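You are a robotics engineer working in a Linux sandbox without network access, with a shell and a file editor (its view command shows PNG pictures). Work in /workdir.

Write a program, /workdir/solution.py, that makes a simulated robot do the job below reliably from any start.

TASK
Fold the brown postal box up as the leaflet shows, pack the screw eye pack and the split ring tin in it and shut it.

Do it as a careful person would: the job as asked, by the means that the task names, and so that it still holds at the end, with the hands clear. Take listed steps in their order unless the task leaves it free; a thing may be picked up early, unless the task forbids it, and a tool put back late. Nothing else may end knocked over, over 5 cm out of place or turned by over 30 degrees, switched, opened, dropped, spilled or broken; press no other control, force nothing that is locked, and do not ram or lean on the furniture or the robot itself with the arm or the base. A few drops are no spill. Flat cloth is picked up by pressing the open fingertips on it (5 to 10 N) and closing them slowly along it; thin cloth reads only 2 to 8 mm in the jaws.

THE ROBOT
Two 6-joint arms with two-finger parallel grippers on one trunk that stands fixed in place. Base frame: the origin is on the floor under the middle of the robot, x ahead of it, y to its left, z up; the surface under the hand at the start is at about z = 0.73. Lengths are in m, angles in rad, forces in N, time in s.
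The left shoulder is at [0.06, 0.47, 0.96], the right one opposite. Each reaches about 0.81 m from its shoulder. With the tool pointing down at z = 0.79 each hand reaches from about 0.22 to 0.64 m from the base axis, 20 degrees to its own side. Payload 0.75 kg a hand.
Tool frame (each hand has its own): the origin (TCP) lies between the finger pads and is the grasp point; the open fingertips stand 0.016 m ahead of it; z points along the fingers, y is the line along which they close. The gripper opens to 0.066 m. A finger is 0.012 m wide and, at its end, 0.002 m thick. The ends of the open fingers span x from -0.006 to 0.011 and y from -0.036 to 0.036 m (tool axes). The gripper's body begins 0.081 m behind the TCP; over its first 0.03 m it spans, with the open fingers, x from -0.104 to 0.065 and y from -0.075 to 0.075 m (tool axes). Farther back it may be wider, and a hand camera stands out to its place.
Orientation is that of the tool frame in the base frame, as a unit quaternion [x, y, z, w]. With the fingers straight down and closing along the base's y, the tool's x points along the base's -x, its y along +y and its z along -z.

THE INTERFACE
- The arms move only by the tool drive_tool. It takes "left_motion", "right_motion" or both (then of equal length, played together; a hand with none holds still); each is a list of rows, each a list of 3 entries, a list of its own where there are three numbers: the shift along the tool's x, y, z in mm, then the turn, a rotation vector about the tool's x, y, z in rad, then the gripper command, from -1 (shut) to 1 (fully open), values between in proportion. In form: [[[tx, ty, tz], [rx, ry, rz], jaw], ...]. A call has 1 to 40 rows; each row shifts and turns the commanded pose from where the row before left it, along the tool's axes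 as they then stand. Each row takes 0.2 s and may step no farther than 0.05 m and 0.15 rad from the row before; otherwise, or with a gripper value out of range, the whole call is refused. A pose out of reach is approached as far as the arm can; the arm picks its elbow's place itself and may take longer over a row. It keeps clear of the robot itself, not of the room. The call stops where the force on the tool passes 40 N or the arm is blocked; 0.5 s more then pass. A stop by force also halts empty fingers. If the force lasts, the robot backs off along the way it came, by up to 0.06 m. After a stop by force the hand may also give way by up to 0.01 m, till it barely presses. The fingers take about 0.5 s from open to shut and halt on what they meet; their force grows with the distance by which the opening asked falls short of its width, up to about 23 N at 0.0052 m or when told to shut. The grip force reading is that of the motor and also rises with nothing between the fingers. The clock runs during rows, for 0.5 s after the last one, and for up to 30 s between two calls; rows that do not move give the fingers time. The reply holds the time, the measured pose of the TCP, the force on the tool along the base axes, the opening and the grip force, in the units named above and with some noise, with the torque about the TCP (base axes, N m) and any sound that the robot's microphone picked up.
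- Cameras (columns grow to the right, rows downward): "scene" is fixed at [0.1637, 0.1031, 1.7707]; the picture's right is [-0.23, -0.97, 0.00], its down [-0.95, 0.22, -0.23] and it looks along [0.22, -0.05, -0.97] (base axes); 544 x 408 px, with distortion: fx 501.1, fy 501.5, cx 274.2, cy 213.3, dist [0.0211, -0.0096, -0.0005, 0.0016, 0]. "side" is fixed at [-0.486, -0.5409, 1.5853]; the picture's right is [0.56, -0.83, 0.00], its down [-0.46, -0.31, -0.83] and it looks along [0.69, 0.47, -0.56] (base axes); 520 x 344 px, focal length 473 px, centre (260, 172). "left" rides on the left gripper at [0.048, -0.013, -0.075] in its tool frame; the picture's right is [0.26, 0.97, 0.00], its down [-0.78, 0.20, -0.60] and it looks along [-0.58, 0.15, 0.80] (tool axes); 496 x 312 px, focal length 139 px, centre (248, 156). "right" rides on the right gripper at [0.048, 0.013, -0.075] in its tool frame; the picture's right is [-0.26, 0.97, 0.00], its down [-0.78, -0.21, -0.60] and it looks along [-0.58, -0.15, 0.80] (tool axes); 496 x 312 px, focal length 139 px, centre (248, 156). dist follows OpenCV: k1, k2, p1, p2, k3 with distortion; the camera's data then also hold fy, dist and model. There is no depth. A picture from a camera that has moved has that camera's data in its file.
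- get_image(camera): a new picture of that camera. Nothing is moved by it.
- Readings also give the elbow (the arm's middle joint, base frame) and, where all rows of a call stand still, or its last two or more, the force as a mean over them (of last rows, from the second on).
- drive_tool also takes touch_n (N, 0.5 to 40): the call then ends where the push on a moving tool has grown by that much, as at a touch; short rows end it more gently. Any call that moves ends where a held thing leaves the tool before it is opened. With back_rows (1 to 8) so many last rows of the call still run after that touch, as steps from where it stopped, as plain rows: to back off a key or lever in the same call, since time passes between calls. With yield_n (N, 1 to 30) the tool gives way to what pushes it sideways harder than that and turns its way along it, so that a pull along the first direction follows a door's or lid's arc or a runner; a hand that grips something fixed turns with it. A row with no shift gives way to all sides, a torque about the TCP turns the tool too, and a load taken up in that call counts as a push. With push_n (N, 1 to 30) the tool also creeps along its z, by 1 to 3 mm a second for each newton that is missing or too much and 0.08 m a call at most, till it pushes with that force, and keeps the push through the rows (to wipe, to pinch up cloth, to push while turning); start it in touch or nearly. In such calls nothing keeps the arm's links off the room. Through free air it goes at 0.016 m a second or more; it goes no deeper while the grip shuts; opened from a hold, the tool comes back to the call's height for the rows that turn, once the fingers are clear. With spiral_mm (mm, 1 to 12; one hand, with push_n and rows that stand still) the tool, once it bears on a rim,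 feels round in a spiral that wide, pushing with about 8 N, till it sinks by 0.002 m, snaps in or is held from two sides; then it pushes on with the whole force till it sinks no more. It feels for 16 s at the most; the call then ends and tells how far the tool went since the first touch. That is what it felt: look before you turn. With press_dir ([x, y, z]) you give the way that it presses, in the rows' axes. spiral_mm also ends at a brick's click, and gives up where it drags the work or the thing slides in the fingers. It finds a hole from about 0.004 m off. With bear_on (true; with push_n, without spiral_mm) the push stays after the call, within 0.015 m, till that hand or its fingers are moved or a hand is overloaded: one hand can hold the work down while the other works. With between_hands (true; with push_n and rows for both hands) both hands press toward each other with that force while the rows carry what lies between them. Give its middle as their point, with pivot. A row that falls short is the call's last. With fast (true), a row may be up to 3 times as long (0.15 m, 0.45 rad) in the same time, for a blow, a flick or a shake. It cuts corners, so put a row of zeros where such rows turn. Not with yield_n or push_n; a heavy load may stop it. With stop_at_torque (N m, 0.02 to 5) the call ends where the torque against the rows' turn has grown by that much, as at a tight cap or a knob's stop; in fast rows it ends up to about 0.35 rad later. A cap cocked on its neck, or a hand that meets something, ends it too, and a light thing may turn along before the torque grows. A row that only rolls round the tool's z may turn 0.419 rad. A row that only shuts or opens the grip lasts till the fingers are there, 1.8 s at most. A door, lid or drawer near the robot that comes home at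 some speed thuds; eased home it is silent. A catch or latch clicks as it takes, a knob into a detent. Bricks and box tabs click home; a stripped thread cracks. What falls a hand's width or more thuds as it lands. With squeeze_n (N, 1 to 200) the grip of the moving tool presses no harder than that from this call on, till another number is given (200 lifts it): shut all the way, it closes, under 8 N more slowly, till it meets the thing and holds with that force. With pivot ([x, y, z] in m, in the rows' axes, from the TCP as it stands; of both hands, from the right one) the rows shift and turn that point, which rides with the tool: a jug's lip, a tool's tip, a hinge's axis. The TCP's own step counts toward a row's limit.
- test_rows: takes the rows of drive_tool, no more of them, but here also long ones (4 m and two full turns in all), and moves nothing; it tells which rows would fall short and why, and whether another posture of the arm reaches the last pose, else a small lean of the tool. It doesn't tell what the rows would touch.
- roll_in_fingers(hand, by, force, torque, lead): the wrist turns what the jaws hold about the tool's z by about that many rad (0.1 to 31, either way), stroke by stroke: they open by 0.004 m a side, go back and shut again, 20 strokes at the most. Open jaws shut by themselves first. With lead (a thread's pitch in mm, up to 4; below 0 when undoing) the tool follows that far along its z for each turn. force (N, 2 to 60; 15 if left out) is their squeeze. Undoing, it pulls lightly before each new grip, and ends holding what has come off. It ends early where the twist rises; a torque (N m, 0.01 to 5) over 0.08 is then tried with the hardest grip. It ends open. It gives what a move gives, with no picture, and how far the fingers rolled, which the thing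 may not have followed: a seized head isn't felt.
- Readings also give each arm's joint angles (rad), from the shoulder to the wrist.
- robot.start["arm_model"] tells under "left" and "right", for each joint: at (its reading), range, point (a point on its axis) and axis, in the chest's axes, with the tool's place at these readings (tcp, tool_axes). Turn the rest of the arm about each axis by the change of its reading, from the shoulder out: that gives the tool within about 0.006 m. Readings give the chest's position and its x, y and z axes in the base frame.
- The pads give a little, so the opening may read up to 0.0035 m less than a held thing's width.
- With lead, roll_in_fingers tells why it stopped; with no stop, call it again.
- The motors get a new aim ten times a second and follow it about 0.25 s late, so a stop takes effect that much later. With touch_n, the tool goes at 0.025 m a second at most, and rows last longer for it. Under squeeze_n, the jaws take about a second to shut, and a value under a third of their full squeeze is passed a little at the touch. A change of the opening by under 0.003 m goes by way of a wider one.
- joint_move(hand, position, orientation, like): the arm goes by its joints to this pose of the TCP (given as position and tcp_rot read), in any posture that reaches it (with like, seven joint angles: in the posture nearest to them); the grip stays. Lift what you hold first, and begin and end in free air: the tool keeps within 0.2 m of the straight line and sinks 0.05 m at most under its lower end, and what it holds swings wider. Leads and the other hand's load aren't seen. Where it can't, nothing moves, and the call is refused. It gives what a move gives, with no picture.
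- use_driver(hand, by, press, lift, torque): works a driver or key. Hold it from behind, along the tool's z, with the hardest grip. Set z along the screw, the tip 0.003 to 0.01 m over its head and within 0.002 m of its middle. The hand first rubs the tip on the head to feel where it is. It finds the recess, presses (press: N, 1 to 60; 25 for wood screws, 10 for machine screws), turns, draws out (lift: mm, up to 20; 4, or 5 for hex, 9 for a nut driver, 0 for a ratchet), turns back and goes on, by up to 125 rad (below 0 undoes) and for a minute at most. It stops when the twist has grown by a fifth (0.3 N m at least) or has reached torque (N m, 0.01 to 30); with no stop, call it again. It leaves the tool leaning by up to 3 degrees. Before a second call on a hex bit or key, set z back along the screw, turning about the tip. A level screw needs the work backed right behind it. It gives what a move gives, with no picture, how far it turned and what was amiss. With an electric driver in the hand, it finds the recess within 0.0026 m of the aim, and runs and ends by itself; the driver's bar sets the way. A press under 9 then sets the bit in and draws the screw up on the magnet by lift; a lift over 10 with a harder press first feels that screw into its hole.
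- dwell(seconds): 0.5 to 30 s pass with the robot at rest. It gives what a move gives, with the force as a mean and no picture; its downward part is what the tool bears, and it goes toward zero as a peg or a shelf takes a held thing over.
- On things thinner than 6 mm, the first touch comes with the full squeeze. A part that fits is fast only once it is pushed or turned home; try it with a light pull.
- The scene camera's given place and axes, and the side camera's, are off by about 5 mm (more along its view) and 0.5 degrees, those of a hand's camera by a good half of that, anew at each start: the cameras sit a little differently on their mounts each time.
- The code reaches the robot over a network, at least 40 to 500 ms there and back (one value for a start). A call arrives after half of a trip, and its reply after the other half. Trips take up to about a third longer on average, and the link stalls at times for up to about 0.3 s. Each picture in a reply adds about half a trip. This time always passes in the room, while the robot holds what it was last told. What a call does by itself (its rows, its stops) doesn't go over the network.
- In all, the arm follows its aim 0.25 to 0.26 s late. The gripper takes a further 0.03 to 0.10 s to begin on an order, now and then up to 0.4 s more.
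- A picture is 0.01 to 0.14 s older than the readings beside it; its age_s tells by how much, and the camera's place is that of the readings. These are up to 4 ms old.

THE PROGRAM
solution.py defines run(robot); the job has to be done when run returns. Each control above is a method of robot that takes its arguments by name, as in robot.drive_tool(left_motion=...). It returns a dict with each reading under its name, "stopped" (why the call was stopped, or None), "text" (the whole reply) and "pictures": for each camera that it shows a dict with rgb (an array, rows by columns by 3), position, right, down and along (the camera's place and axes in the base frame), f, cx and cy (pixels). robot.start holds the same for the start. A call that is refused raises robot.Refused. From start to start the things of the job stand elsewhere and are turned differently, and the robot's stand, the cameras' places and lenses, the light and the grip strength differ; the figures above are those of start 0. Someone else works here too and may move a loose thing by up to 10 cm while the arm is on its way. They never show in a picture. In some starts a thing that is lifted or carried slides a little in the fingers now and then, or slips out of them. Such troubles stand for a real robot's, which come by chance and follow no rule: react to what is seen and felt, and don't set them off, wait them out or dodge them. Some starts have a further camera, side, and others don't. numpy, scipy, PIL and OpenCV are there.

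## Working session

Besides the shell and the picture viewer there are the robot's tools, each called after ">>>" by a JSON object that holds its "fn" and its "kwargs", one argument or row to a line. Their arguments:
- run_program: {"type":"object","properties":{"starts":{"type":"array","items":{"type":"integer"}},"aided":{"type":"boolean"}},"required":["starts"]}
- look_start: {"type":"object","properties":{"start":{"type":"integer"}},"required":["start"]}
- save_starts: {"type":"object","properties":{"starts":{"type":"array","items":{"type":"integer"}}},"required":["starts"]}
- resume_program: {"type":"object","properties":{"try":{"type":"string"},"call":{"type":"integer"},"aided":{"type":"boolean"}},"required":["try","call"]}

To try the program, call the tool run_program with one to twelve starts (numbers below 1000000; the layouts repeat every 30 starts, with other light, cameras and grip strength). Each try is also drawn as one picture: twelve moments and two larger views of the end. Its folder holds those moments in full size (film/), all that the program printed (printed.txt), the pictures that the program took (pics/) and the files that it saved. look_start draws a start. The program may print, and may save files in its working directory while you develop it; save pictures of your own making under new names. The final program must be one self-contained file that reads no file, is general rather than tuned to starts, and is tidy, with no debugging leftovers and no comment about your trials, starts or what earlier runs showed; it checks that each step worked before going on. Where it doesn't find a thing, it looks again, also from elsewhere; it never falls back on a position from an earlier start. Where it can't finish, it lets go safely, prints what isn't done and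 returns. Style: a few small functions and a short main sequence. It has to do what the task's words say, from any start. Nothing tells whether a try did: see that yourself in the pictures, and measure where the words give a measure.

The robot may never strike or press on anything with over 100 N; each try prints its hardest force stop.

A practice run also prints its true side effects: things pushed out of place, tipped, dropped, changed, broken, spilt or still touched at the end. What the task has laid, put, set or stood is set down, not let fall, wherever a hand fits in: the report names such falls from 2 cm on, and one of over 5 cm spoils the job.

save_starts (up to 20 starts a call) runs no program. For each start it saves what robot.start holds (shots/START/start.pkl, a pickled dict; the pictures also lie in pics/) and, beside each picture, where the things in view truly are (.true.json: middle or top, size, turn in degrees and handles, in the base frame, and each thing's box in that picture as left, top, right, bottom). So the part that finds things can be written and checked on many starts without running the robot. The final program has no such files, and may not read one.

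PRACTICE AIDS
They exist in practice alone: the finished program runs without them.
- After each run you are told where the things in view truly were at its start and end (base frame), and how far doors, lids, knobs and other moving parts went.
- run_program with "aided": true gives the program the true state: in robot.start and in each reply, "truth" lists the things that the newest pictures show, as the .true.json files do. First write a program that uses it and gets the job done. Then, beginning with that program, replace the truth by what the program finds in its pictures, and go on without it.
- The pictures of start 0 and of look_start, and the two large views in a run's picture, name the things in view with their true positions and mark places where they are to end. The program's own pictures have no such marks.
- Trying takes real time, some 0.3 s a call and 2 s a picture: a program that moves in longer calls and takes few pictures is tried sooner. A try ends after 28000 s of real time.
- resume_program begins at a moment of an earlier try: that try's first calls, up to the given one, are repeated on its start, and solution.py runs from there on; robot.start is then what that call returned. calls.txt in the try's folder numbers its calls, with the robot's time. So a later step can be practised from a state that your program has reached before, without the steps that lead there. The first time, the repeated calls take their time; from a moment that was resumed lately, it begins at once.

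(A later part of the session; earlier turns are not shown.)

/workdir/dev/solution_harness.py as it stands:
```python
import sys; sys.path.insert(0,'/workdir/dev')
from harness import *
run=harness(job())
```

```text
truly, parts that move: brown postal box right front ear turns from 90 (shut) to 0 (open) degrees: -0 at the start, -71.3 to 155.7 on the way, 89.6 at the end; brown postal box inner wall turns from 90 (shut) to 0 (open) degrees: -0 at the start, -0 to 104.3 on the way, 89.4 at the end; brown postal box wall top turns from 90 (shut) to 0 (open) degrees: -0 at the start, -0.1 to 98 on the way, 89.9 at the end; brown postal box front wall turns from 90 (shut) to 0 (open) degrees: -0 at the start, -0.1 to 90.4 on the way, 89.5 at the end; brown postal box lid flap turns from 90 (shut) to 0 (open) degrees: -0 at the start, -0 to 116.6 on the way, 84.8 at the end; brown postal box lid turns from 90 (shut) to 0 (open) degrees: -0 at the start, -0.3 to 95.1 on the way, 95 at the end; brown postal box right lid wing turns from 90 (shut) to 0 (open) degrees: 0 at the start, 0 to 168.7 on the way, 94.6 at the end; brown postal box right side turns from 90 (shut) to 0 (open) degrees: -0 at the start, -0 to 159.1 on the way, 89.8 at the end
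The box is folded up, packed and shut.

start 138: the program ran to its end; ended at 1090 s after 499 calls; force stops 0; side effects: none; picture: runs/072_start138/film.png
truly, at the start (base frame, m): brown postal box middle [0.344, 0.038, 0.731], turned 141.0 degrees; screw eye pack middle [0.53, 0.33, 0.738], turned -1.0 degrees; brown postal box inside top [0.343, 0.037, 0.733], turned 141.0 degrees; split ring tin middle [0.502, -0.263, 0.738], turned 158.0 degrees; brown postal box inner wall middle [0.447, 0.163, 0.731], turned to -0.0 degrees (shut 90.0, open 0.0); brown postal box left back ear middle [0.383, -0.114, 0.731], turned to 0.0 degrees (shut 90.0, open 0.0); brown postal box back wall middle [0.283, -0.036, 0.731], turned to -0.0 degrees (shut 90.0, open 0.0); brown postal box wall top middle [0.426, 0.138, 0.731], turned to -0.0 degrees (shut 90.0, open 0.0); brown postal box left lid wing middle [0.311, -0.181, 0.731], turned to 0.0 degrees (shut 90.0, open 0.0); brown postal box lid middle [0.225, -0.107, 0.731], turned to -0.0 degrees (shut 90.0, open 0.0); brown postal box right front ear middle [0.306, 0.19, 0.731], turned to -0.0 degrees (shut 90.0, open 0.0); brown postal box left side middle [0.442, -0.042, 0.731], turned to -0.0 degrees (shut 90.0, open 0.0); brown postal box front wall middle [0.405, 0.112, 0.731], turned to -0.0 degrees (shut 90.0, open 0.0); brown postal box lid flap middle [0.17, -0.173, 0.731], turned to -0.0 degrees (shut 90.0, open 0.0); brown postal box right back ear middle [0.188, 0.047, 0.731], turned to 0.0 degrees (shut 90.0, open 0.0); brown postal box left front ear middle [0.5, 0.03, 0.731], turned to -0.0 degrees (shut 90.0, open 0.0)
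truly, at the end (base frame, m): brown postal box middle [0.363, -0.006, 0.731], turned 180.0 degrees; brown postal box inside top [0.363, -0.007, 0.733], turned 180.0 degrees; split ring tin middle [0.326, -0.015, 0.741], turned -136.0 degrees; brown postal box wall top middle [0.364, 0.058, 0.791], turned to 88.9 degrees (shut 90.0, open 0.0); brown postal box right back ear middle [0.296, -0.069, 0.761], turned to 89.5 degrees (shut 90.0, open 0.0); brown postal box back wall middle [0.363, -0.073, 0.761], turned to 88.0 degrees (shut 90.0, open 0.0); brown postal box right front ear middle [0.297, 0.058, 0.761], turned to 89.6 degrees (shut 90.0, open 0.0); brown postal box front wall middle [0.364, 0.061, 0.761], turned to 89.5 degrees (shut 90.0, open 0.0); brown postal box inner wall middle [0.364, 0.054, 0.762], turned to 90.4 degrees (shut 90.0, open 0.0); brown postal box lid flap middle [0.364, 0.049, 0.759], turned to 84.8 degrees (shut 90.0, open 0.0); brown postal box left back ear middle [0.43, -0.07, 0.761], turned to 89.5 degrees (shut 90.0, open 0.0); brown postal box left front ear middle [0.431, 0.057, 0.761], turned to 89.6 degrees (shut 90.0, open 0.0); brown postal box lid middle [0.363, -0.013, 0.787], turned to 95.0 degrees (shut 90.0, open 0.0); brown postal box right lid wing middle [0.273, -0.01, 0.765], turned to 95.0 degrees (shut 90.0, open 0.0); brown postal box right side middle [0.267, -0.005, 0.761], turned to 90.3 degrees (shut 90.0, open 0.0); brown postal box left lid wing middle [0.453, -0.012, 0.765], turned to 95.4 degrees (shut 90.0, open 0.0)
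truly, parts that move: brown postal box inner wall turns from 90 (shut) to 0 (open) degrees: -0 at the start, -0.1 to 104.8 on the way, 90.4 at the end; brown postal box left back ear turns from 90 (shut) to 0 (open) degrees: 0 at the start, -73.8 to 151.6 on the way, 89.5 at the end; brown postal box back wall turns from 90 (shut) to 0 (open) degrees: -0 at the start, -0.2 to 90.4 on the way, 88 at the end; brown postal box wall top turns from 90 (shut) to 0 (open) degrees: -0 at the start, -0.2 to 98 on the way, 88.9 at the end; brown postal box left lid wing turns from 90 (shut) to 0 (open) degrees: 0 at the start, 0 to 166.2 on the way, 95.4 at the end; brown postal box lid turns from 90 (shut) to 0 (open) degrees: -0 at the start, -0.3 to 95.1 on the way, 95 at the end; brown postal box right front ear turns from 90 (shut) to 0 (open) degrees: -0 at the start, -68.3 to 156.3 on the way, 89.6 at the end; brown postal box left side turns from 90 (shut) to 0 (open) degrees: -0 at the start, -0 to 159.9 on the way, 89.9 at the end
The box is folded up, packed and shut.

start 141: the program ran to its end; ended at 1154 s after 541 calls; force stops 0; side effects: none; picture: runs/072_start141/film.png
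truly, at the start (base frame, m): brown postal box middle [0.38, 0.053, 0.731], turned -175.0 degrees; screw eye pack middle [0.414, 0.415, 0.738], turned 89.0 degrees; brown postal box inside top [0.38, 0.051, 0.733], turned -175.0 degrees; split ring tin middle [0.426, -0.305, 0.738], turned 172.0 degrees; brown postal box back wall middle [0.388, -0.043, 0.731], turned to -0.0 degrees (shut 90.0, open 0.0); brown postal box lid middle [0.396, -0.134, 0.731], turned to -0.0 degrees (shut 90.0, open 0.0); brown postal box right back ear middle [0.262, -0.051, 0.731], turned to 0.0 degrees (shut 90.0, open 0.0); brown postal box right lid wing middle [0.283, -0.147, 0.731], turned to 0.0 degrees (shut 90.0, open 0.0); brown postal box right side middle [0.254, 0.042, 0.731], turned to -0.0 degrees (shut 90.0, open 0.0); brown postal box lid flap middle [0.404, -0.22, 0.731], turned to -0.0 degrees (shut 90.0, open 0.0); brown postal box inner wall middle [0.366, 0.214, 0.731], turned to -0.0 degrees (shut 90.0, open 0.0); brown postal box left front ear middle [0.497, 0.156, 0.731], turned to -0.0 degrees (shut 90.0, open 0.0); brown postal box left lid wing middle [0.51, -0.127, 0.731], turned to 0.0 degrees (shut 90.0, open 0.0); brown postal box left back ear middle [0.513, -0.028, 0.731], turned to 0.0 degrees (shut 90.0, open 0.0); brown postal box wall top middle [0.369, 0.181, 0.731], turned to -0.0 degrees (shut 90.0, open 0.0); brown postal box front wall middle [0.371, 0.149, 0.731], turned to -0.0 degrees (shut 90.0, open 0.0)
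truly, at the end (base frame, m): brown postal box middle [0.365, 0.006, 0.731], turned -178.0 degrees; screw eye pack middle [0.395, 0.001, 0.741], turned 92.0 degrees; brown postal box inside top [0.365, 0.004, 0.733], turned -178.0 degrees; split ring tin middle [0.328, -0.006, 0.741], turned -117.0 degrees; brown postal box wall top middle [0.362, 0.069, 0.791], turned to 89.5 degrees (shut 90.0, open 0.0); brown postal box right back ear middle [0.3, -0.061, 0.761], turned to 89.5 degrees (shut 90.0, open 0.0); brown postal box front wall middle [0.362, 0.072, 0.761], turned to 89.5 degrees (shut 90.0, open 0.0); brown postal box back wall middle [0.367, -0.062, 0.761], turned to 88.0 degrees (shut 90.0, open 0.0); brown postal box right front ear middle [0.295, 0.066, 0.761], turned to 89.6 degrees (shut 90.0, open 0.0); brown postal box inner wall middle [0.362, 0.065, 0.761], turned to 89.8 degrees (shut 90.0, open 0.0); brown postal box lid flap middle [0.363, 0.061, 0.759], turned to 84.8 degrees (shut 90.0, open 0.0); brown postal box left front ear middle [0.429, 0.072, 0.761], turned to 89.6 degrees (shut 90.0, open 0.0); brown postal box left back ear middle [0.434, -0.055, 0.761], turned to 89.5 degrees (shut 90.0, open 0.0); brown postal box lid middle [0.365, -0.002, 0.787], turned to 95.0 degrees (shut 90.0, open 0.0); brown postal box right lid wing middle [0.275, -0.003, 0.765], turned to 94.2 degrees (shut 90.0, open 0.0); brown postal box right side middle [0.268, 0.002, 0.761], turned to 89.8 degrees (shut 90.0, open 0.0)
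truly, parts that move: brown postal box back wall turns from 90 (shut) to 0 (open) degrees: -0 at the start, -0.1 to 90.4 on the way, 88 at the end; brown postal box lid turns from 90 (shut) to 0 (open) degrees: -0 at the start, -0.3 to 95 on the way, 95 at the end; brown postal box right back ear turns from 90 (shut) to 0 (open) degrees: 0 at the start, -69.9 to 157.3 on the way, 89.5 at the end; brown postal box right lid wing turns from 90 (shut) to 0 (open) degrees: 0 at the start, 0 to 166.3 on the way, 94.2 at the end; brown postal box right side turns from 90 (shut) to 0 (open) degrees: -0 at the start, -0 to 158.7 on the way, 89.8 at the end; brown postal box lid flap turns from 90 (shut) to 0 (open) degrees: -0 at the start, -0 to 111.6 on the way, 84.8 at the end; brown postal box inner wall turns from 90 (shut) to 0 (open) degrees: -0 at the start, -0 to 109.8 on the way, 89.8 at the end; brown postal box left front ear turns from 90 (shut) to 0 (open) degrees: -0 at the start, -69.4 to 151.3 on the way, 89.6 at the end
Trying to make room beside the tin: the fingers missed the split ring tin.
The box is folded up, packed and shut.

start 145: the program ran to its end; ended at 1082 s after 535 calls; force stops 0; side effects: none; picture: runs/072_start145/film.png
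truly, at the start (base frame, m): brown postal box middle [0.398, 0.07, 0.731], turned 170.0 degrees; screw eye pack middle [0.562, 0.374, 0.738], turned 75.0 degrees; brown postal box inside top [0.398, 0.068, 0.733], turned 170.0 degrees; split ring tin middle [0.381, -0.452, 0.738], turned -156.0 degrees; brown postal box lid middle [0.364, -0.114, 0.731], turned to -0.0 degrees (shut 90.0, open 0.0); brown postal box right lid wing middle [0.252, -0.097, 0.731], turned to 0.0 degrees (shut 90.0, open 0.0); brown postal box lid flap middle [0.349, -0.199, 0.731], turned to -0.0 degrees (shut 90.0, open 0.0); brown postal box back wall middle [0.381, -0.025, 0.731], turned to -0.0 degrees (shut 90.0, open 0.0); brown postal box right back ear middle [0.258, 0.002, 0.731], turned to 0.0 degrees (shut 90.0, open 0.0); brown postal box left lid wing middle [0.476, -0.138, 0.731], turned to 0.0 degrees (shut 90.0, open 0.0); brown postal box left back ear middle [0.505, -0.044, 0.731], turned to 0.0 degrees (shut 90.0, open 0.0); brown postal box right side middle [0.274, 0.093, 0.731], turned to -0.0 degrees (shut 90.0, open 0.0); blue plug middle [0.558, 0.672, 0.736], turned -90.0 degrees; brown postal box left side middle [0.522, 0.047, 0.731], turned to -0.0 degrees (shut 90.0, open 0.0); brown postal box front wall middle [0.416, 0.164, 0.731], turned to -0.0 degrees (shut 90.0, open 0.0); brown postal box right front ear middle [0.291, 0.184, 0.731], turned to -0.0 degrees (shut 90.0, open 0.0)
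truly, at the end (base frame, m): brown postal box middle [0.363, -0.008, 0.731], turned -180.0 degrees; screw eye pack middle [0.393, -0.014, 0.741], turned -89.0 degrees; brown postal box inside top [0.363, -0.01, 0.733], turned -180.0 degrees; split ring tin middle [0.328, -0.016, 0.741], turned -69.0 degrees; brown postal box wall top middle [0.363, 0.055, 0.791], turned to 89.7 degrees (shut 90.0, open 0.0); brown postal box right back ear middle [0.296, -0.072, 0.761], turned to 89.5 degrees (shut 90.0, open 0.0); brown postal box back wall middle [0.363, -0.076, 0.761], turned to 88.0 degrees (shut 90.0, open 0.0); brown postal box front wall middle [0.363, 0.058, 0.761], turned to 89.5 degrees (shut 90.0, open 0.0); brown postal box right front ear middle [0.296, 0.055, 0.761], turned to 89.6 degrees (shut 90.0, open 0.0); brown postal box inner wall middle [0.363, 0.051, 0.761], turned to 89.6 degrees (shut 90.0, open 0.0); brown postal box lid flap middle [0.363, 0.047, 0.759], turned to 84.8 degrees (shut 90.0, open 0.0); brown postal box left back ear middle [0.43, -0.072, 0.761], turned to 89.5 degrees (shut 90.0, open 0.0); brown postal box left front ear middle [0.43, 0.055, 0.761], turned to 89.6 degrees (shut 90.0, open 0.0); brown postal box lid middle [0.363, -0.015, 0.787], turned to 95.0 degrees (shut 90.0, open 0.0); brown postal box right lid wing middle [0.272, -0.014, 0.765], turned to 93.7 degrees (shut 90.0, open 0.0); brown postal box right side middle [0.266, -0.009, 0.761], turned to 89.8 degrees (shut 90.0, open 0.0)
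truly, parts that move: brown postal box lid turns from 90 (shut) to 0 (open) degrees: -0 at the start, -0.3 to 95.1 on the way, 95 at the end; brown postal box right lid wing turns from 90 (shut) to 0 (open) degrees: 0 at the start, 0 to 167.5 on the way, 93.7 at the end; brown postal box lid flap turns from 90 (shut) to 0 (open) degrees: -0 at the start, -0 to 116.6 on the way, 84.8 at the end; brown postal box back wall turns from 90 (shut) to 0 (open) degrees: -0 at the start, -0.1 to 90.4 on the way, 88 at the end; brown postal box right back ear turns from 90 (shut) to 0 (open) degrees: 0 at the start, -72.3 to 155.6 on the way, 89.5 at the end; brown postal box left lid wing turns from 90 (shut) to 0 (open) degrees: 0 at the start, 0 to 166.3 on the way, 96.1 at the end; brown postal box left back ear turns from 90 (shut) to 0 (open) degrees: 0 at the start, -39.9 to 152.3 on the way, 89.5 at the end; brown postal box right side turns from 90 (shut) to 0 (open) degrees: -0 at the start, -0 to 159.4 on the way, 89.8 at the end
Trying to pack the screw eye pack: the fingers missed the screw eye pack.
The box is folded up, packed and shut.

start 146: the program ran to its end; ended at 1215 s after 506 calls; force stops 0; side effects: none; picture: runs/072_start146/film.png
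truly, at the start (base frame, m): brown postal box middle [0.352, 0.009, 0.731], turned 170.0 degrees; screw eye pack middle [0.525, 0.376, 0.738], turned -55.0 degrees; brown postal box inside top [0.352, 0.007, 0.733], turned 170.0 degrees; split ring tin middle [0.424, -0.403, 0.738], turned -25.0 degrees; brown postal box wall top middle [0.374, 0.136, 0.731], turned to -0.0 degrees (shut 90.0, open 0.0); brown postal box inner wall middle [0.38, 0.168, 0.731], turned to -0.0 degrees (shut 90.0, open 0.0); brown postal box front wall middle [0.368, 0.104, 0.731], turned to -0.0 degrees (shut 90.0, open 0.0); brown postal box right front ear middle [0.244, 0.122, 0.731], turned to -0.0 degrees (shut 90.0, open 0.0); brown postal box right side middle [0.228, 0.031, 0.731], turned to -0.0 degrees (shut 90.0, open 0.0); brown postal box back wall middle [0.336, -0.086, 0.731], turned to -0.0 degrees (shut 90.0, open 0.0); brown postal box right back ear middle [0.212, -0.061, 0.731], turned to 0.0 degrees (shut 90.0, open 0.0); brown postal box right lid wing middle [0.208, -0.159, 0.731], turned to 0.0 degrees (shut 90.0, open 0.0); brown postal box lid middle [0.32, -0.176, 0.731], turned to -0.0 degrees (shut 90.0, open 0.0); brown postal box left front ear middle [0.492, 0.079, 0.731], turned to -0.0 degrees (shut 90.0, open 0.0); brown postal box lid flap middle [0.305, -0.261, 0.731], turned to -0.0 degrees (shut 90.0, open 0.0); brown postal box left side middle [0.476, -0.013, 0.731], turned to -0.0 degrees (shut 90.0, open 0.0)
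truly, at the end (base frame, m): brown postal box middle [0.363, -0.001, 0.731], turned -179.0 degrees; screw eye pack middle [0.394, -0.01, 0.741], turned -90.0 degrees; brown postal box inside top [0.363, -0.002, 0.733], turned -179.0 degrees; split ring tin middle [0.329, -0.009, 0.741], turned 56.0 degrees; brown postal box wall top middle [0.363, 0.063, 0.791], turned to 89.9 degrees (shut 90.0, open 0.0); brown postal box right back ear middle [0.297, -0.065, 0.761], turned to 89.5 degrees (shut 90.0, open 0.0); brown postal box back wall middle [0.364, -0.068, 0.761], turned to 88.0 degrees (shut 90.0, open 0.0); brown postal box front wall middle [0.363, 0.066, 0.761], turned to 89.5 degrees (shut 90.0, open 0.0); brown postal box inner wall middle [0.363, 0.059, 0.761], turned to 89.4 degrees (shut 90.0, open 0.0); brown postal box lid flap middle [0.363, 0.055, 0.759], turned to 84.8 degrees (shut 90.0, open 0.0); brown postal box left back ear middle [0.431, -0.063, 0.761], turned to 89.5 degrees (shut 90.0, open 0.0); brown postal box left front ear middle [0.43, 0.064, 0.761], turned to 89.6 degrees (shut 90.0, open 0.0); brown postal box lid middle [0.363, -0.008, 0.787], turned to 95.0 degrees (shut 90.0, open 0.0); brown postal box right lid wing middle [0.274, -0.007, 0.766], turned to 95.8 degrees (shut 90.0, open 0.0); brown postal box right side middle [0.267, -0.002, 0.761], turned to 89.9 degrees (shut 90.0, open 0.0); brown postal box left lid wing middle [0.453, -0.005, 0.765], turned to 96.5 degrees (shut 90.0, open 0.0)
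truly, parts that move: brown postal box wall top turns from 90 (shut) to 0 (open) degrees: -0 at the start, -0.1 to 97.9 on the way, 89.9 at the end; brown postal box inner wall turns from 90 (shut) to 0 (open) degrees: -0 at the start, -0 to 104.6 on the way, 89.4 at the end; brown postal box front wall turns from 90 (shut) to 0 (open) degrees: -0 at the start, -0.1 to 90.4 on the way, 89.5 at the end; brown postal box right front ear turns from 90 (shut) to 0 (open) degrees: -0 at the start, -69.1 to 154.8 on the way, 89.6 at the end; brown postal box right side turns from 90 (shut) to 0 (open) degrees: -0 at the start, -0 to 158.5 on the way, 89.9 at the end; brown postal box back wall turns from 90 (shut) to 0 (open) degrees: -0 at the start, -0.4 to 90.4 on the way, 88 at the end; brown postal box right back ear turns from 90 (shut) to 0 (open) degrees: 0 at the start, -69.1 to 155.2 on the way, 89.5 at the end; brown postal box right lid wing turns from 90 (shut) to 0 (open) degrees: 0 at the start, 0 to 165.9 on the way, 95.8 at the end
The box is folded up, packed and shut.

start 147: the program ran to its end; ended at 987 s after 475 calls; force stops 0; side effects: none; picture: runs/072_start147/film.png
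truly, at the start (base frame, m): brown postal box middle [0.371, -0.042, 0.731], turned 163.0 degrees; screw eye pack middle [0.517, 0.419, 0.738], turned 68.0 degrees; brown postal box inside top [0.371, -0.043, 0.733], turned 163.0 degrees; split ring tin middle [0.284, -0.363, 0.738], turned -138.0 degrees; brown postal box wall top middle [0.408, 0.082, 0.731], turned to 0.0 degrees (shut 90.0, open 0.0); brown postal box right front ear middle [0.277, 0.084, 0.731], turned to -0.0 degrees (shut 90.0, open 0.0); brown postal box inner wall middle [0.418, 0.113, 0.731], turned to 0.0 degrees (shut 90.0, open 0.0); brown postal box front wall middle [0.399, 0.051, 0.731], turned to -0.0 degrees (shut 90.0, open 0.0); brown postal box lid middle [0.317, -0.221, 0.731], turned to -0.0 degrees (shut 90.0, open 0.0); brown postal box left lid wing middle [0.425, -0.257, 0.731], turned to 0.0 degrees (shut 90.0, open 0.0); brown postal box back wall middle [0.343, -0.134, 0.731], turned to -0.0 degrees (shut 90.0, open 0.0); brown postal box right side middle [0.25, -0.005, 0.731], turned to -0.0 degrees (shut 90.0, open 0.0); brown postal box left back ear middle [0.465, -0.167, 0.731], turned to 0.0 degrees (shut 90.0, open 0.0); brown postal box lid flap middle [0.292, -0.304, 0.731], turned to -0.0 degrees (shut 90.0, open 0.0); brown postal box left front ear middle [0.519, 0.011, 0.731], turned to -0.0 degrees (shut 90.0, open 0.0); brown postal box right lid wing middle [0.207, -0.191, 0.731], turned to 0.0 degrees (shut 90.0, open 0.0)
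truly, at the end (base frame, m): brown postal box middle [0.371, 0.005, 0.731], turned -179.0 degrees; screw eye pack middle [0.401, 0.0, 0.741], turned -89.0 degrees; brown postal box inside top [0.371, 0.003, 0.733], turned -179.0 degrees; split ring tin middle [0.337, -0.004, 0.741], turned -73.0 degrees; brown postal box wall top middle [0.369, 0.068, 0.791], turned to 89.2 degrees (shut 90.0, open 0.0); brown postal box front wall middle [0.369, 0.072, 0.761], turned to 89.5 degrees (shut 90.0, open 0.0); brown postal box right front ear middle [0.302, 0.067, 0.761], turned to 89.6 degrees (shut 90.0, open 0.0); brown postal box inner wall middle [0.369, 0.064, 0.762], turned to 90.1 degrees (shut 90.0, open 0.0); brown postal box right back ear middle [0.305, -0.06, 0.761], turned to 89.5 degrees (shut 90.0, open 0.0); brown postal box lid flap middle [0.37, 0.06, 0.759], turned to 84.8 degrees (shut 90.0, open 0.0); brown postal box back wall middle [0.372, -0.063, 0.761], turned to 88.0 degrees (shut 90.0, open 0.0); brown postal box left front ear middle [0.436, 0.069, 0.761], turned to 89.6 degrees (shut 90.0, open 0.0); brown postal box left back ear middle [0.439, -0.057, 0.761], turned to 89.5 degrees (shut 90.0, open 0.0); brown postal box lid middle [0.371, -0.002, 0.787], turned to 95.0 degrees (shut 90.0, open 0.0); brown postal box right side middle [0.274, 0.003, 0.761], turned to 89.9 degrees (shut 90.0, open 0.0); brown postal box right lid wing middle [0.281, -0.002, 0.765], turned to 94.9 degrees (shut 90.0, open 0.0)
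truly, parts that move: brown postal box wall top turns from 90 (shut) to 0 (open) degrees: 0 at the start, -0.1 to 98 on the way, 89.2 at the end; brown postal box right front ear turns from 90 (shut) to 0 (open) degrees: -0 at the start, -62.9 to 155.1 on the way, 89.6 at the end; brown postal box inner wall turns from 90 (shut) to 0 (open) degrees: 0 at the start, 0 to 104 on the way, 90.1 at the end; brown postal box front wall turns from 90 (shut) to 0 (open) degrees: -0 at the start, -0.1 to 90.4 on the way, 89.5 at the end; brown postal box lid turns from 90 (shut) to 0 (open) degrees: -0 at the start, -0.3 to 95.1 on the way, 95 at the end; brown postal box left lid wing turns from 90 (shut) to 0 (open) degrees: 0 at the start, 0 to 168.6 on the way, 97.1 at the end; brown postal box back wall turns from 90 (shut) to 0 (open) degrees: -0 at the start, -0.2 to 90.4 on the way, 88 at the end; brown postal box right side turns from 90 (shut) to 0 (open) degrees: -0 at the start, -0 to 156.4 on the way, 89.9 at the end
The box is folded up, packed and shut.

start 148: the program ran to its end; ended at 1051 s after 512 calls; force stops 0; side effects: none; picture: runs/072_start148/film.png
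truly, at the start (base frame, m): brown postal box middle [0.433, -0.14, 0.731], turned 23.0 degrees; screw eye pack middle [0.498, 0.27, 0.738], turned 83.0 degrees; brown postal box inside top [0.432, -0.139, 0.733], turned 23.0 degrees; split ring tin middle [0.386, -0.368, 0.738], turned -101.0 degrees; brown postal box inner wall middle [0.497, -0.289, 0.731], turned to 0.0 degrees (shut 90.0, open 0.0); brown postal box wall top middle [0.484, -0.259, 0.731], turned to 0.0 degrees (shut 90.0, open 0.0); brown postal box front wall middle [0.471, -0.229, 0.731], turned to -0.0 degrees (shut 90.0, open 0.0); brown postal box left front ear middle [0.354, -0.275, 0.731], turned to -0.0 degrees (shut 90.0, open 0.0); brown postal box lid flap middle [0.325, 0.111, 0.731], turned to -0.0 degrees (shut 90.0, open 0.0); brown postal box left lid wing middle [0.253, -0.01, 0.731], turned to 0.0 degrees (shut 90.0, open 0.0); brown postal box lid middle [0.359, 0.032, 0.731], turned to -0.0 degrees (shut 90.0, open 0.0); brown postal box back wall middle [0.395, -0.052, 0.731], turned to -0.0 degrees (shut 90.0, open 0.0); brown postal box left back ear middle [0.281, -0.105, 0.731], turned to 0.0 degrees (shut 90.0, open 0.0); brown postal box left side middle [0.317, -0.19, 0.731], turned to -0.0 degrees (shut 90.0, open 0.0); brown postal box right lid wing middle [0.462, 0.08, 0.731], turned to 0.0 degrees (shut 90.0, open 0.0); brown postal box right front ear middle [0.585, -0.176, 0.731], turned to -0.0 degrees (shut 90.0, open 0.0)
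truly, at the end (base frame, m): brown postal box middle [0.361, -0.009, 0.731], turned -2.0 degrees; screw eye pack middle [0.391, -0.004, 0.741], turned 86.0 degrees; brown postal box inside top [0.361, -0.007, 0.733], turned -2.0 degrees; split ring tin middle [0.325, -0.004, 0.741], turned -29.0 degrees; brown postal box wall top middle [0.359, -0.072, 0.791], turned to 89.7 degrees (shut 90.0, open 0.0); brown postal box front wall middle [0.359, -0.075, 0.761], turned to 89.5 degrees (shut 90.0, open 0.0); brown postal box left front ear middle [0.292, -0.07, 0.761], turned to 89.6 degrees (shut 90.0, open 0.0); brown postal box inner wall middle [0.359, -0.068, 0.761], turned to 89.6 degrees (shut 90.0, open 0.0); brown postal box lid flap middle [0.359, -0.064, 0.759], turned to 84.7 degrees (shut 90.0, open 0.0); brown postal box left back ear middle [0.295, 0.057, 0.761], turned to 89.5 degrees (shut 90.0, open 0.0); brown postal box back wall middle [0.363, 0.059, 0.761], turned to 88.0 degrees (shut 90.0, open 0.0); brown postal box right front ear middle [0.426, -0.074, 0.761], turned to 89.6 degrees (shut 90.0, open 0.0); brown postal box right back ear middle [0.43, 0.053, 0.761], turned to 89.5 degrees (shut 90.0, open 0.0); brown postal box lid middle [0.361, -0.002, 0.787], turned to 95.0 degrees (shut 90.0, open 0.0); brown postal box left side middle [0.264, -0.006, 0.761], turned to 89.8 degrees (shut 90.0, open 0.0); brown postal box left lid wing middle [0.27, -0.001, 0.765], turned to 93.4 degrees (shut 90.0, open 0.0)
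truly, parts that move: brown postal box inner wall turns from 90 (shut) to 0 (open) degrees: 0 at the start, 0 to 104.3 on the way, 89.6 at the end; brown postal box wall top turns from 90 (shut) to 0 (open) degrees: 0 at the start, -0.2 to 97.7 on the way, 89.7 at the end; brown postal box front wall turns from 90 (shut) to 0 (open) degrees: -0 at the start, -0 to 90.4 on the way, 89.5 at the end; brown postal box left front ear turns from 90 (shut) to 0 (open) degrees: -0 at the start, -57.9 to 157 on the way, 89.6 at the end; brown postal box lid flap turns from 90 (shut) to 0 (open) degrees: -0 at the start, -0 to 114.2 on the way, 84.7 at the end; brown postal box left lid wing turns from 90 (shut) to 0 (open) degrees: 0 at the start, 0 to 166.4 on the way, 93.4 at the end; brown postal box lid turns from 90 (shut) to 0 (open) degrees: -0 at the start, -0.3 to 95 on the way, 95 at the end; brown postal box back wall turns from 90 (shut) to 0 (open) degrees: -0 at the start, -0.2 to 90.4 on the way, 88 at the end
The box is folded up, packed and shut.

start 149: the program ran to its end; ended at 1031 s after 486 calls; force stops 0; side effects: none; picture: runs/072_start149/film.png
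truly, at the start (base frame, m): brown postal box middle [0.35, 0.15, 0.731], turned -167.0 degrees; screw eye pack middle [0.274, 0.394, 0.738], turned -147.0 degrees; brown postal box inside top [0.35, 0.149, 0.733], turned -167.0 degrees; split ring tin middle [0.426, -0.341, 0.738], turned -53.0 degrees; brown postal box front wall middle [0.328, 0.244, 0.731], turned to -0.0 degrees (shut 90.0, open 0.0); brown postal box wall top middle [0.321, 0.276, 0.731], turned to -0.0 degrees (shut 90.0, open 0.0); brown postal box left front ear middle [0.452, 0.269, 0.731], turned to -0.0 degrees (shut 90.0, open 0.0); brown postal box inner wall middle [0.313, 0.308, 0.731], turned to -0.0 degrees (shut 90.0, open 0.0); brown postal box left side middle [0.473, 0.179, 0.731], turned to -0.0 degrees (shut 90.0, open 0.0); brown postal box right lid wing middle [0.282, -0.061, 0.731], turned to 0.0 degrees (shut 90.0, open 0.0); brown postal box right back ear middle [0.248, 0.032, 0.731], turned to 0.0 degrees (shut 90.0, open 0.0); brown postal box right front ear middle [0.206, 0.212, 0.731], turned to -0.0 degrees (shut 90.0, open 0.0); brown postal box lid middle [0.392, -0.032, 0.731], turned to -0.0 degrees (shut 90.0, open 0.0); brown postal box back wall middle [0.372, 0.057, 0.731], turned to -0.0 degrees (shut 90.0, open 0.0); brown postal box left back ear middle [0.494, 0.089, 0.731], turned to 0.0 degrees (shut 90.0, open 0.0); brown postal box right side middle [0.227, 0.122, 0.731], turned to -0.0 degrees (shut 90.0, open 0.0)
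truly, at the end (base frame, m): brown postal box middle [0.366, 0.007, 0.731], turned -179.0 degrees; screw eye pack middle [0.396, 0.001, 0.741], turned 90.0 degrees; brown postal box inside top [0.366, 0.005, 0.733], turned -179.0 degrees; split ring tin middle [0.332, -0.001, 0.741], turned 19.0 degrees; brown postal box wall top middle [0.365, 0.071, 0.791], turned to 89.7 degrees (shut 90.0, open 0.0); brown postal box right front ear middle [0.298, 0.069, 0.761], turned to 89.6 degrees (shut 90.0, open 0.0); brown postal box front wall middle [0.365, 0.074, 0.761], turned to 89.5 degrees (shut 90.0, open 0.0); brown postal box inner wall middle [0.365, 0.067, 0.761], turned to 89.6 degrees (shut 90.0, open 0.0); brown postal box right back ear middle [0.3, -0.058, 0.761], turned to 89.5 degrees (shut 90.0, open 0.0); brown postal box lid flap middle [0.365, 0.062, 0.759], turned to 85.0 degrees (shut 90.0, open 0.0); brown postal box back wall middle [0.367, -0.061, 0.761], turned to 88.0 degrees (shut 90.0, open 0.0); brown postal box left front ear middle [0.432, 0.072, 0.761], turned to 89.6 degrees (shut 90.0, open 0.0); brown postal box left back ear middle [0.435, -0.055, 0.761], turned to 89.5 degrees (shut 90.0, open 0.0); brown postal box lid middle [0.366, 0.0, 0.787], turned to 94.8 degrees (shut 90.0, open 0.0); brown postal box right side middle [0.27, 0.005, 0.761], turned to 89.8 degrees (shut 90.0, open 0.0); brown postal box right lid wing middle [0.276, 0.001, 0.766], turned to 94.3 degrees (shut 90.0, open 0.0)
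truly, parts that move: brown postal box front wall turns from 90 (shut) to 0 (open) degrees: -0 at the start, -0 to 90.4 on the way, 89.5 at the end; brown postal box wall top turns from 90 (shut) to 0 (open) degrees: -0 at the start, -0.2 to 96.6 on the way, 89.7 at the end; brown postal box left front ear turns from 90 (shut) to 0 (open) degrees: -0 at the start, -59.4 to 152.8 on the way, 89.6 at the end; brown postal box inner wall turns from 90 (shut) to 0 (open) degrees: -0 at the start, -0 to 109.4 on the way, 89.6 at the end; brown postal box left side turns from 90 (shut) to 0 (open) degrees: -0 at the start, -0 to 156 on the way, 89.8 at the end; brown postal box right lid wing turns from 90 (shut) to 0 (open) degrees: 0 at the start, 0 to 164.7 on the way, 94.3 at the end; brown postal box right back ear turns from 90 (shut) to 0 (open) degrees: 0 at the start, -68.8 to 154.9 on the way, 89.5 at the end; brown postal box right front ear turns from 90 (shut) to 0 (open) degrees: -0 at the start, -68.8 to 155.7 on the way, 89.6 at the end
The box is folded up, packed and shut.
```

```bash
cd /workdir; cp dev/solution_harness.py solution.py; sed -i 's/job()/job(0,8,2)/' solution.py; cat solution.py; ls runs/072_start125/ runs/072_start125/film; ls runs/072_start125/pics | wc -l; tail -75 runs/072_start125/calls.txt | cut -c1-110 | head -50
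```

```text
import sys; sys.path.insert(0,'/workdir/dev')
from harness import *
run=harness(job(0,8,2))
runs/072_start125/:
calls.txt
film
film.png
pics
printed.txt
solution.py

runs/072_start125/film:
00_0s.png
01_39s.png
02_81s.png
03_114s.png
04_156s.png
05_229s.png
06_283s.png
07_439s.png
08_493s.png
09_547s.png
10_638s.png
11_683s.png
156
259 534.3 s drive_tool
260 536.7 s drive_tool
261 538.9 s drive_tool
262 541.8 s drive_tool
263 546.8 s drive_tool
264 547.7 s joint_move
265 550.4 s drive_tool
266 551.3 s joint_move
267 551.4 s get_image
268 551.6 s get_image
269 551.8 s get_image
270 560.4 s drive_tool
271 563.2 s drive_tool
272 566.8 s drive_tool
273 567.9 s drive_tool
274 569.9 s drive_tool
275 571.9 s drive_tool
276 573.8 s drive_tool
277 575.6 s drive_tool
278 577.4 s drive_tool
279 579.2 s drive_tool
280 581.0 s drive_tool
281 582.9 s drive_tool
282 584.7 s drive_tool
283 586.5 s drive_tool
284 588.4 s drive_tool
285 590.2 s drive_tool
286 592.0 s drive_tool
287 594.4 s drive_tool
288 596.4 s drive_tool
289 599.2 s drive_tool
290 604.3 s drive_tool
291 605.1 s joint_move
292 607.5 s drive_tool
293 608.4 s joint_move
294 608.5 s get_image
295 608.7 s get_image
296 608.9 s get_image
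297 618.0 s drive_tool
298 620.6 s drive_tool
299 624.4 s drive_tool
300 626.5 s drive_tool
301 628.5 s drive_tool
302 633.5 s drive_tool
303 634.4 s joint_move
304 636.6 s drive_tool
305 637.5 s joint_move
306 637.6 s get_image
307 637.8 s get_image
308 638.0 s get_image
```

>>> {"fn": "run_program", "kwargs": {
  "starts": [125],
  "aided": true
}}

```text
start 125: the program ran to its end; ended at 557 s after 277 calls; force stops 0; side effects: none; picture: runs/073_start125/film.png
truly, at the start (base frame, m): brown postal box middle [0.357, 0.07, 0.731], turned 168.0 degrees; screw eye pack middle [0.509, 0.51, 0.738], turned 95.0 degrees; brown postal box inside top [0.357, 0.068, 0.733], turned 168.0 degrees; split ring tin middle [0.528, -0.2, 0.738], turned -164.0 degrees; brown postal box inner wall middle [0.39, 0.228, 0.731], turned to -0.0 degrees (shut 90.0, open 0.0); brown postal box wall top middle [0.384, 0.196, 0.731], turned to -0.0 degrees (shut 90.0, open 0.0); brown postal box lid middle [0.319, -0.114, 0.731], turned to -0.0 degrees (shut 90.0, open 0.0); brown postal box back wall middle [0.338, -0.025, 0.731], turned to -0.0 degrees (shut 90.0, open 0.0); brown postal box front wall middle [0.377, 0.164, 0.731], turned to -0.0 degrees (shut 90.0, open 0.0); brown postal box left lid wing middle [0.43, -0.14, 0.731], turned to 0.0 degrees (shut 90.0, open 0.0); brown postal box left back ear middle [0.462, -0.047, 0.731], turned to 0.0 degrees (shut 90.0, open 0.0); brown postal box lid flap middle [0.301, -0.198, 0.731], turned to -0.0 degrees (shut 90.0, open 0.0); brown postal box right lid wing middle [0.207, -0.094, 0.731], turned to 0.0 degrees (shut 90.0, open 0.0); brown postal box left front ear middle [0.499, 0.134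, 0.731], turned to -0.0 degrees (shut 90.0, open 0.0); brown postal box right back ear middle [0.215, 0.005, 0.731], turned to 0.0 degrees (shut 90.0, open 0.0); brown postal box right front ear middle [0.253, 0.186, 0.731], turned to -0.0 degrees (shut 90.0, open 0.0)
truly, at the end (base frame, m): brown postal box middle [0.391, 0.016, 0.732], turned 177.0 degrees; screw eye pack middle [0.509, 0.51, 0.738], turned 95.0 degrees; brown postal box inside top [0.391, 0.014, 0.733], turned 177.0 degrees; split ring tin middle [0.416, -0.482, 0.738], turned 164.0 degrees; brown postal box lid flap middle [0.378, -0.258, 0.732], turned to 0.1 degrees (shut 90.0, open 0.0); brown postal box right lid wing middle [0.269, -0.169, 0.732], turned to 0.1 degrees (shut 90.0, open 0.0); brown postal box lid middle [0.382, -0.171, 0.732], turned to 0.1 degrees (shut 90.0, open 0.0); brown postal box wall top middle [0.394, 0.079, 0.791], turned to 89.9 degrees (shut 90.0, open 0.0); brown postal box right front ear middle [0.327, 0.082, 0.761], turned to 89.6 degrees (shut 90.0, open 0.0); brown postal box front wall middle [0.394, 0.083, 0.761], turned to 89.5 degrees (shut 90.0, open 0.0); brown postal box inner wall middle [0.394, 0.075, 0.761], turned to 89.4 degrees (shut 90.0, open 0.0); brown postal box left lid wing middle [0.496, -0.18, 0.732], turned to 0.1 degrees (shut 90.0, open 0.0); brown postal box back wall middle [0.387, -0.08, 0.732], turned to -0.1 degrees (shut 90.0, open 0.0); brown postal box right back ear middle [0.321, -0.046, 0.761], turned to 86.1 degrees (shut 90.0, open 0.0); brown postal box left front ear middle [0.461, 0.076, 0.761], turned to 89.6 degrees (shut 90.0, open 0.0); brown postal box right side middle [0.295, 0.02, 0.761], turned to 90.0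 degrees (shut 90.0, open 0.0)
truly, parts that move: brown postal box inner wall turns from 90 (shut) to 0 (open) degrees: -0 at the start, -0 to 103.9 on the way, 89.4 at the end; brown postal box wall top turns from 90 (shut) to 0 (open) degrees: -0 at the start, -0.1 to 98.1 on the way, 89.9 at the end; brown postal box lid turns from 90 (shut) to 0 (open) degrees: -0 at the start, -0.3 to 0.1 on the way, 0.1 at the end; brown postal box back wall turns from 90 (shut) to 0 (open) degrees: -0 at the start, -0.3 to 0.5 on the way, -0.1 at the end; brown postal box front wall turns from 90 (shut) to 0 (open) degrees: -0 at the start, -0.1 to 90.4 on the way, 89.5 at the end; brown postal box left lid wing turns from 90 (shut) to 0 (open) degrees: 0 at the start, 0 to 0.2 on the way, 0.1 at the end; brown postal box left back ear turns from 90 (shut) to 0 (open) degrees: 0 at the start, -36 to 152.9 on the way, 86.5 at the end; brown postal box lid flap turns from 90 (shut) to 0 (open) degrees: -0 at the start, -0 to 0.2 on the way, 0.1 at the end
done
```

```bash
cd /workdir && cp dev/sol_072.py solution.py && wc -l solution.py && diff dev/sol.py dev/sol_072.py && echo same; ls runs | tail -20; cat runs/072_start125/printed.txt | tail -40
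```

```text
1415 solution.py
same
071_start112
071_start113
071_start114
071_start116
071_start93
071_start95
071_start98
072_start120
072_start124
072_start125
072_start126
072_start127
072_start138
072_start141
072_start145
072_start146
072_start147
072_start148
072_start149
073_start125
Trying to roll the front wall over: the front wall stands at 53 degrees, the wall top stands at 0 degrees.
Trying to roll the front wall over: the front wall stands at 52 degrees, the wall top stands at 28 degrees.
Trying to roll the front wall over: stopped in row 16 (left hand): the force on the tool passed its limit at 43 N (the readings are from after the stop); the commanded pose is now the measured one.
Trying to roll the front wall over: stopped in row 10 (left hand): the force on the tool passed its limit at 40 N (the readings are from after the stop); the commanded pose is now the measured one.
Giving up, as stopped in row 10 (left hand): the force on the tool passed its limit at 40 N (the readings are from after the stop); the commanded pose is now the measured one. Not done: roll the front wall over; lock the front wall's tabs; fold up the near wing; fold up the far wing; fold up the flap; pack the screw eye pack; pack the split ring tin; shut the lid.
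```

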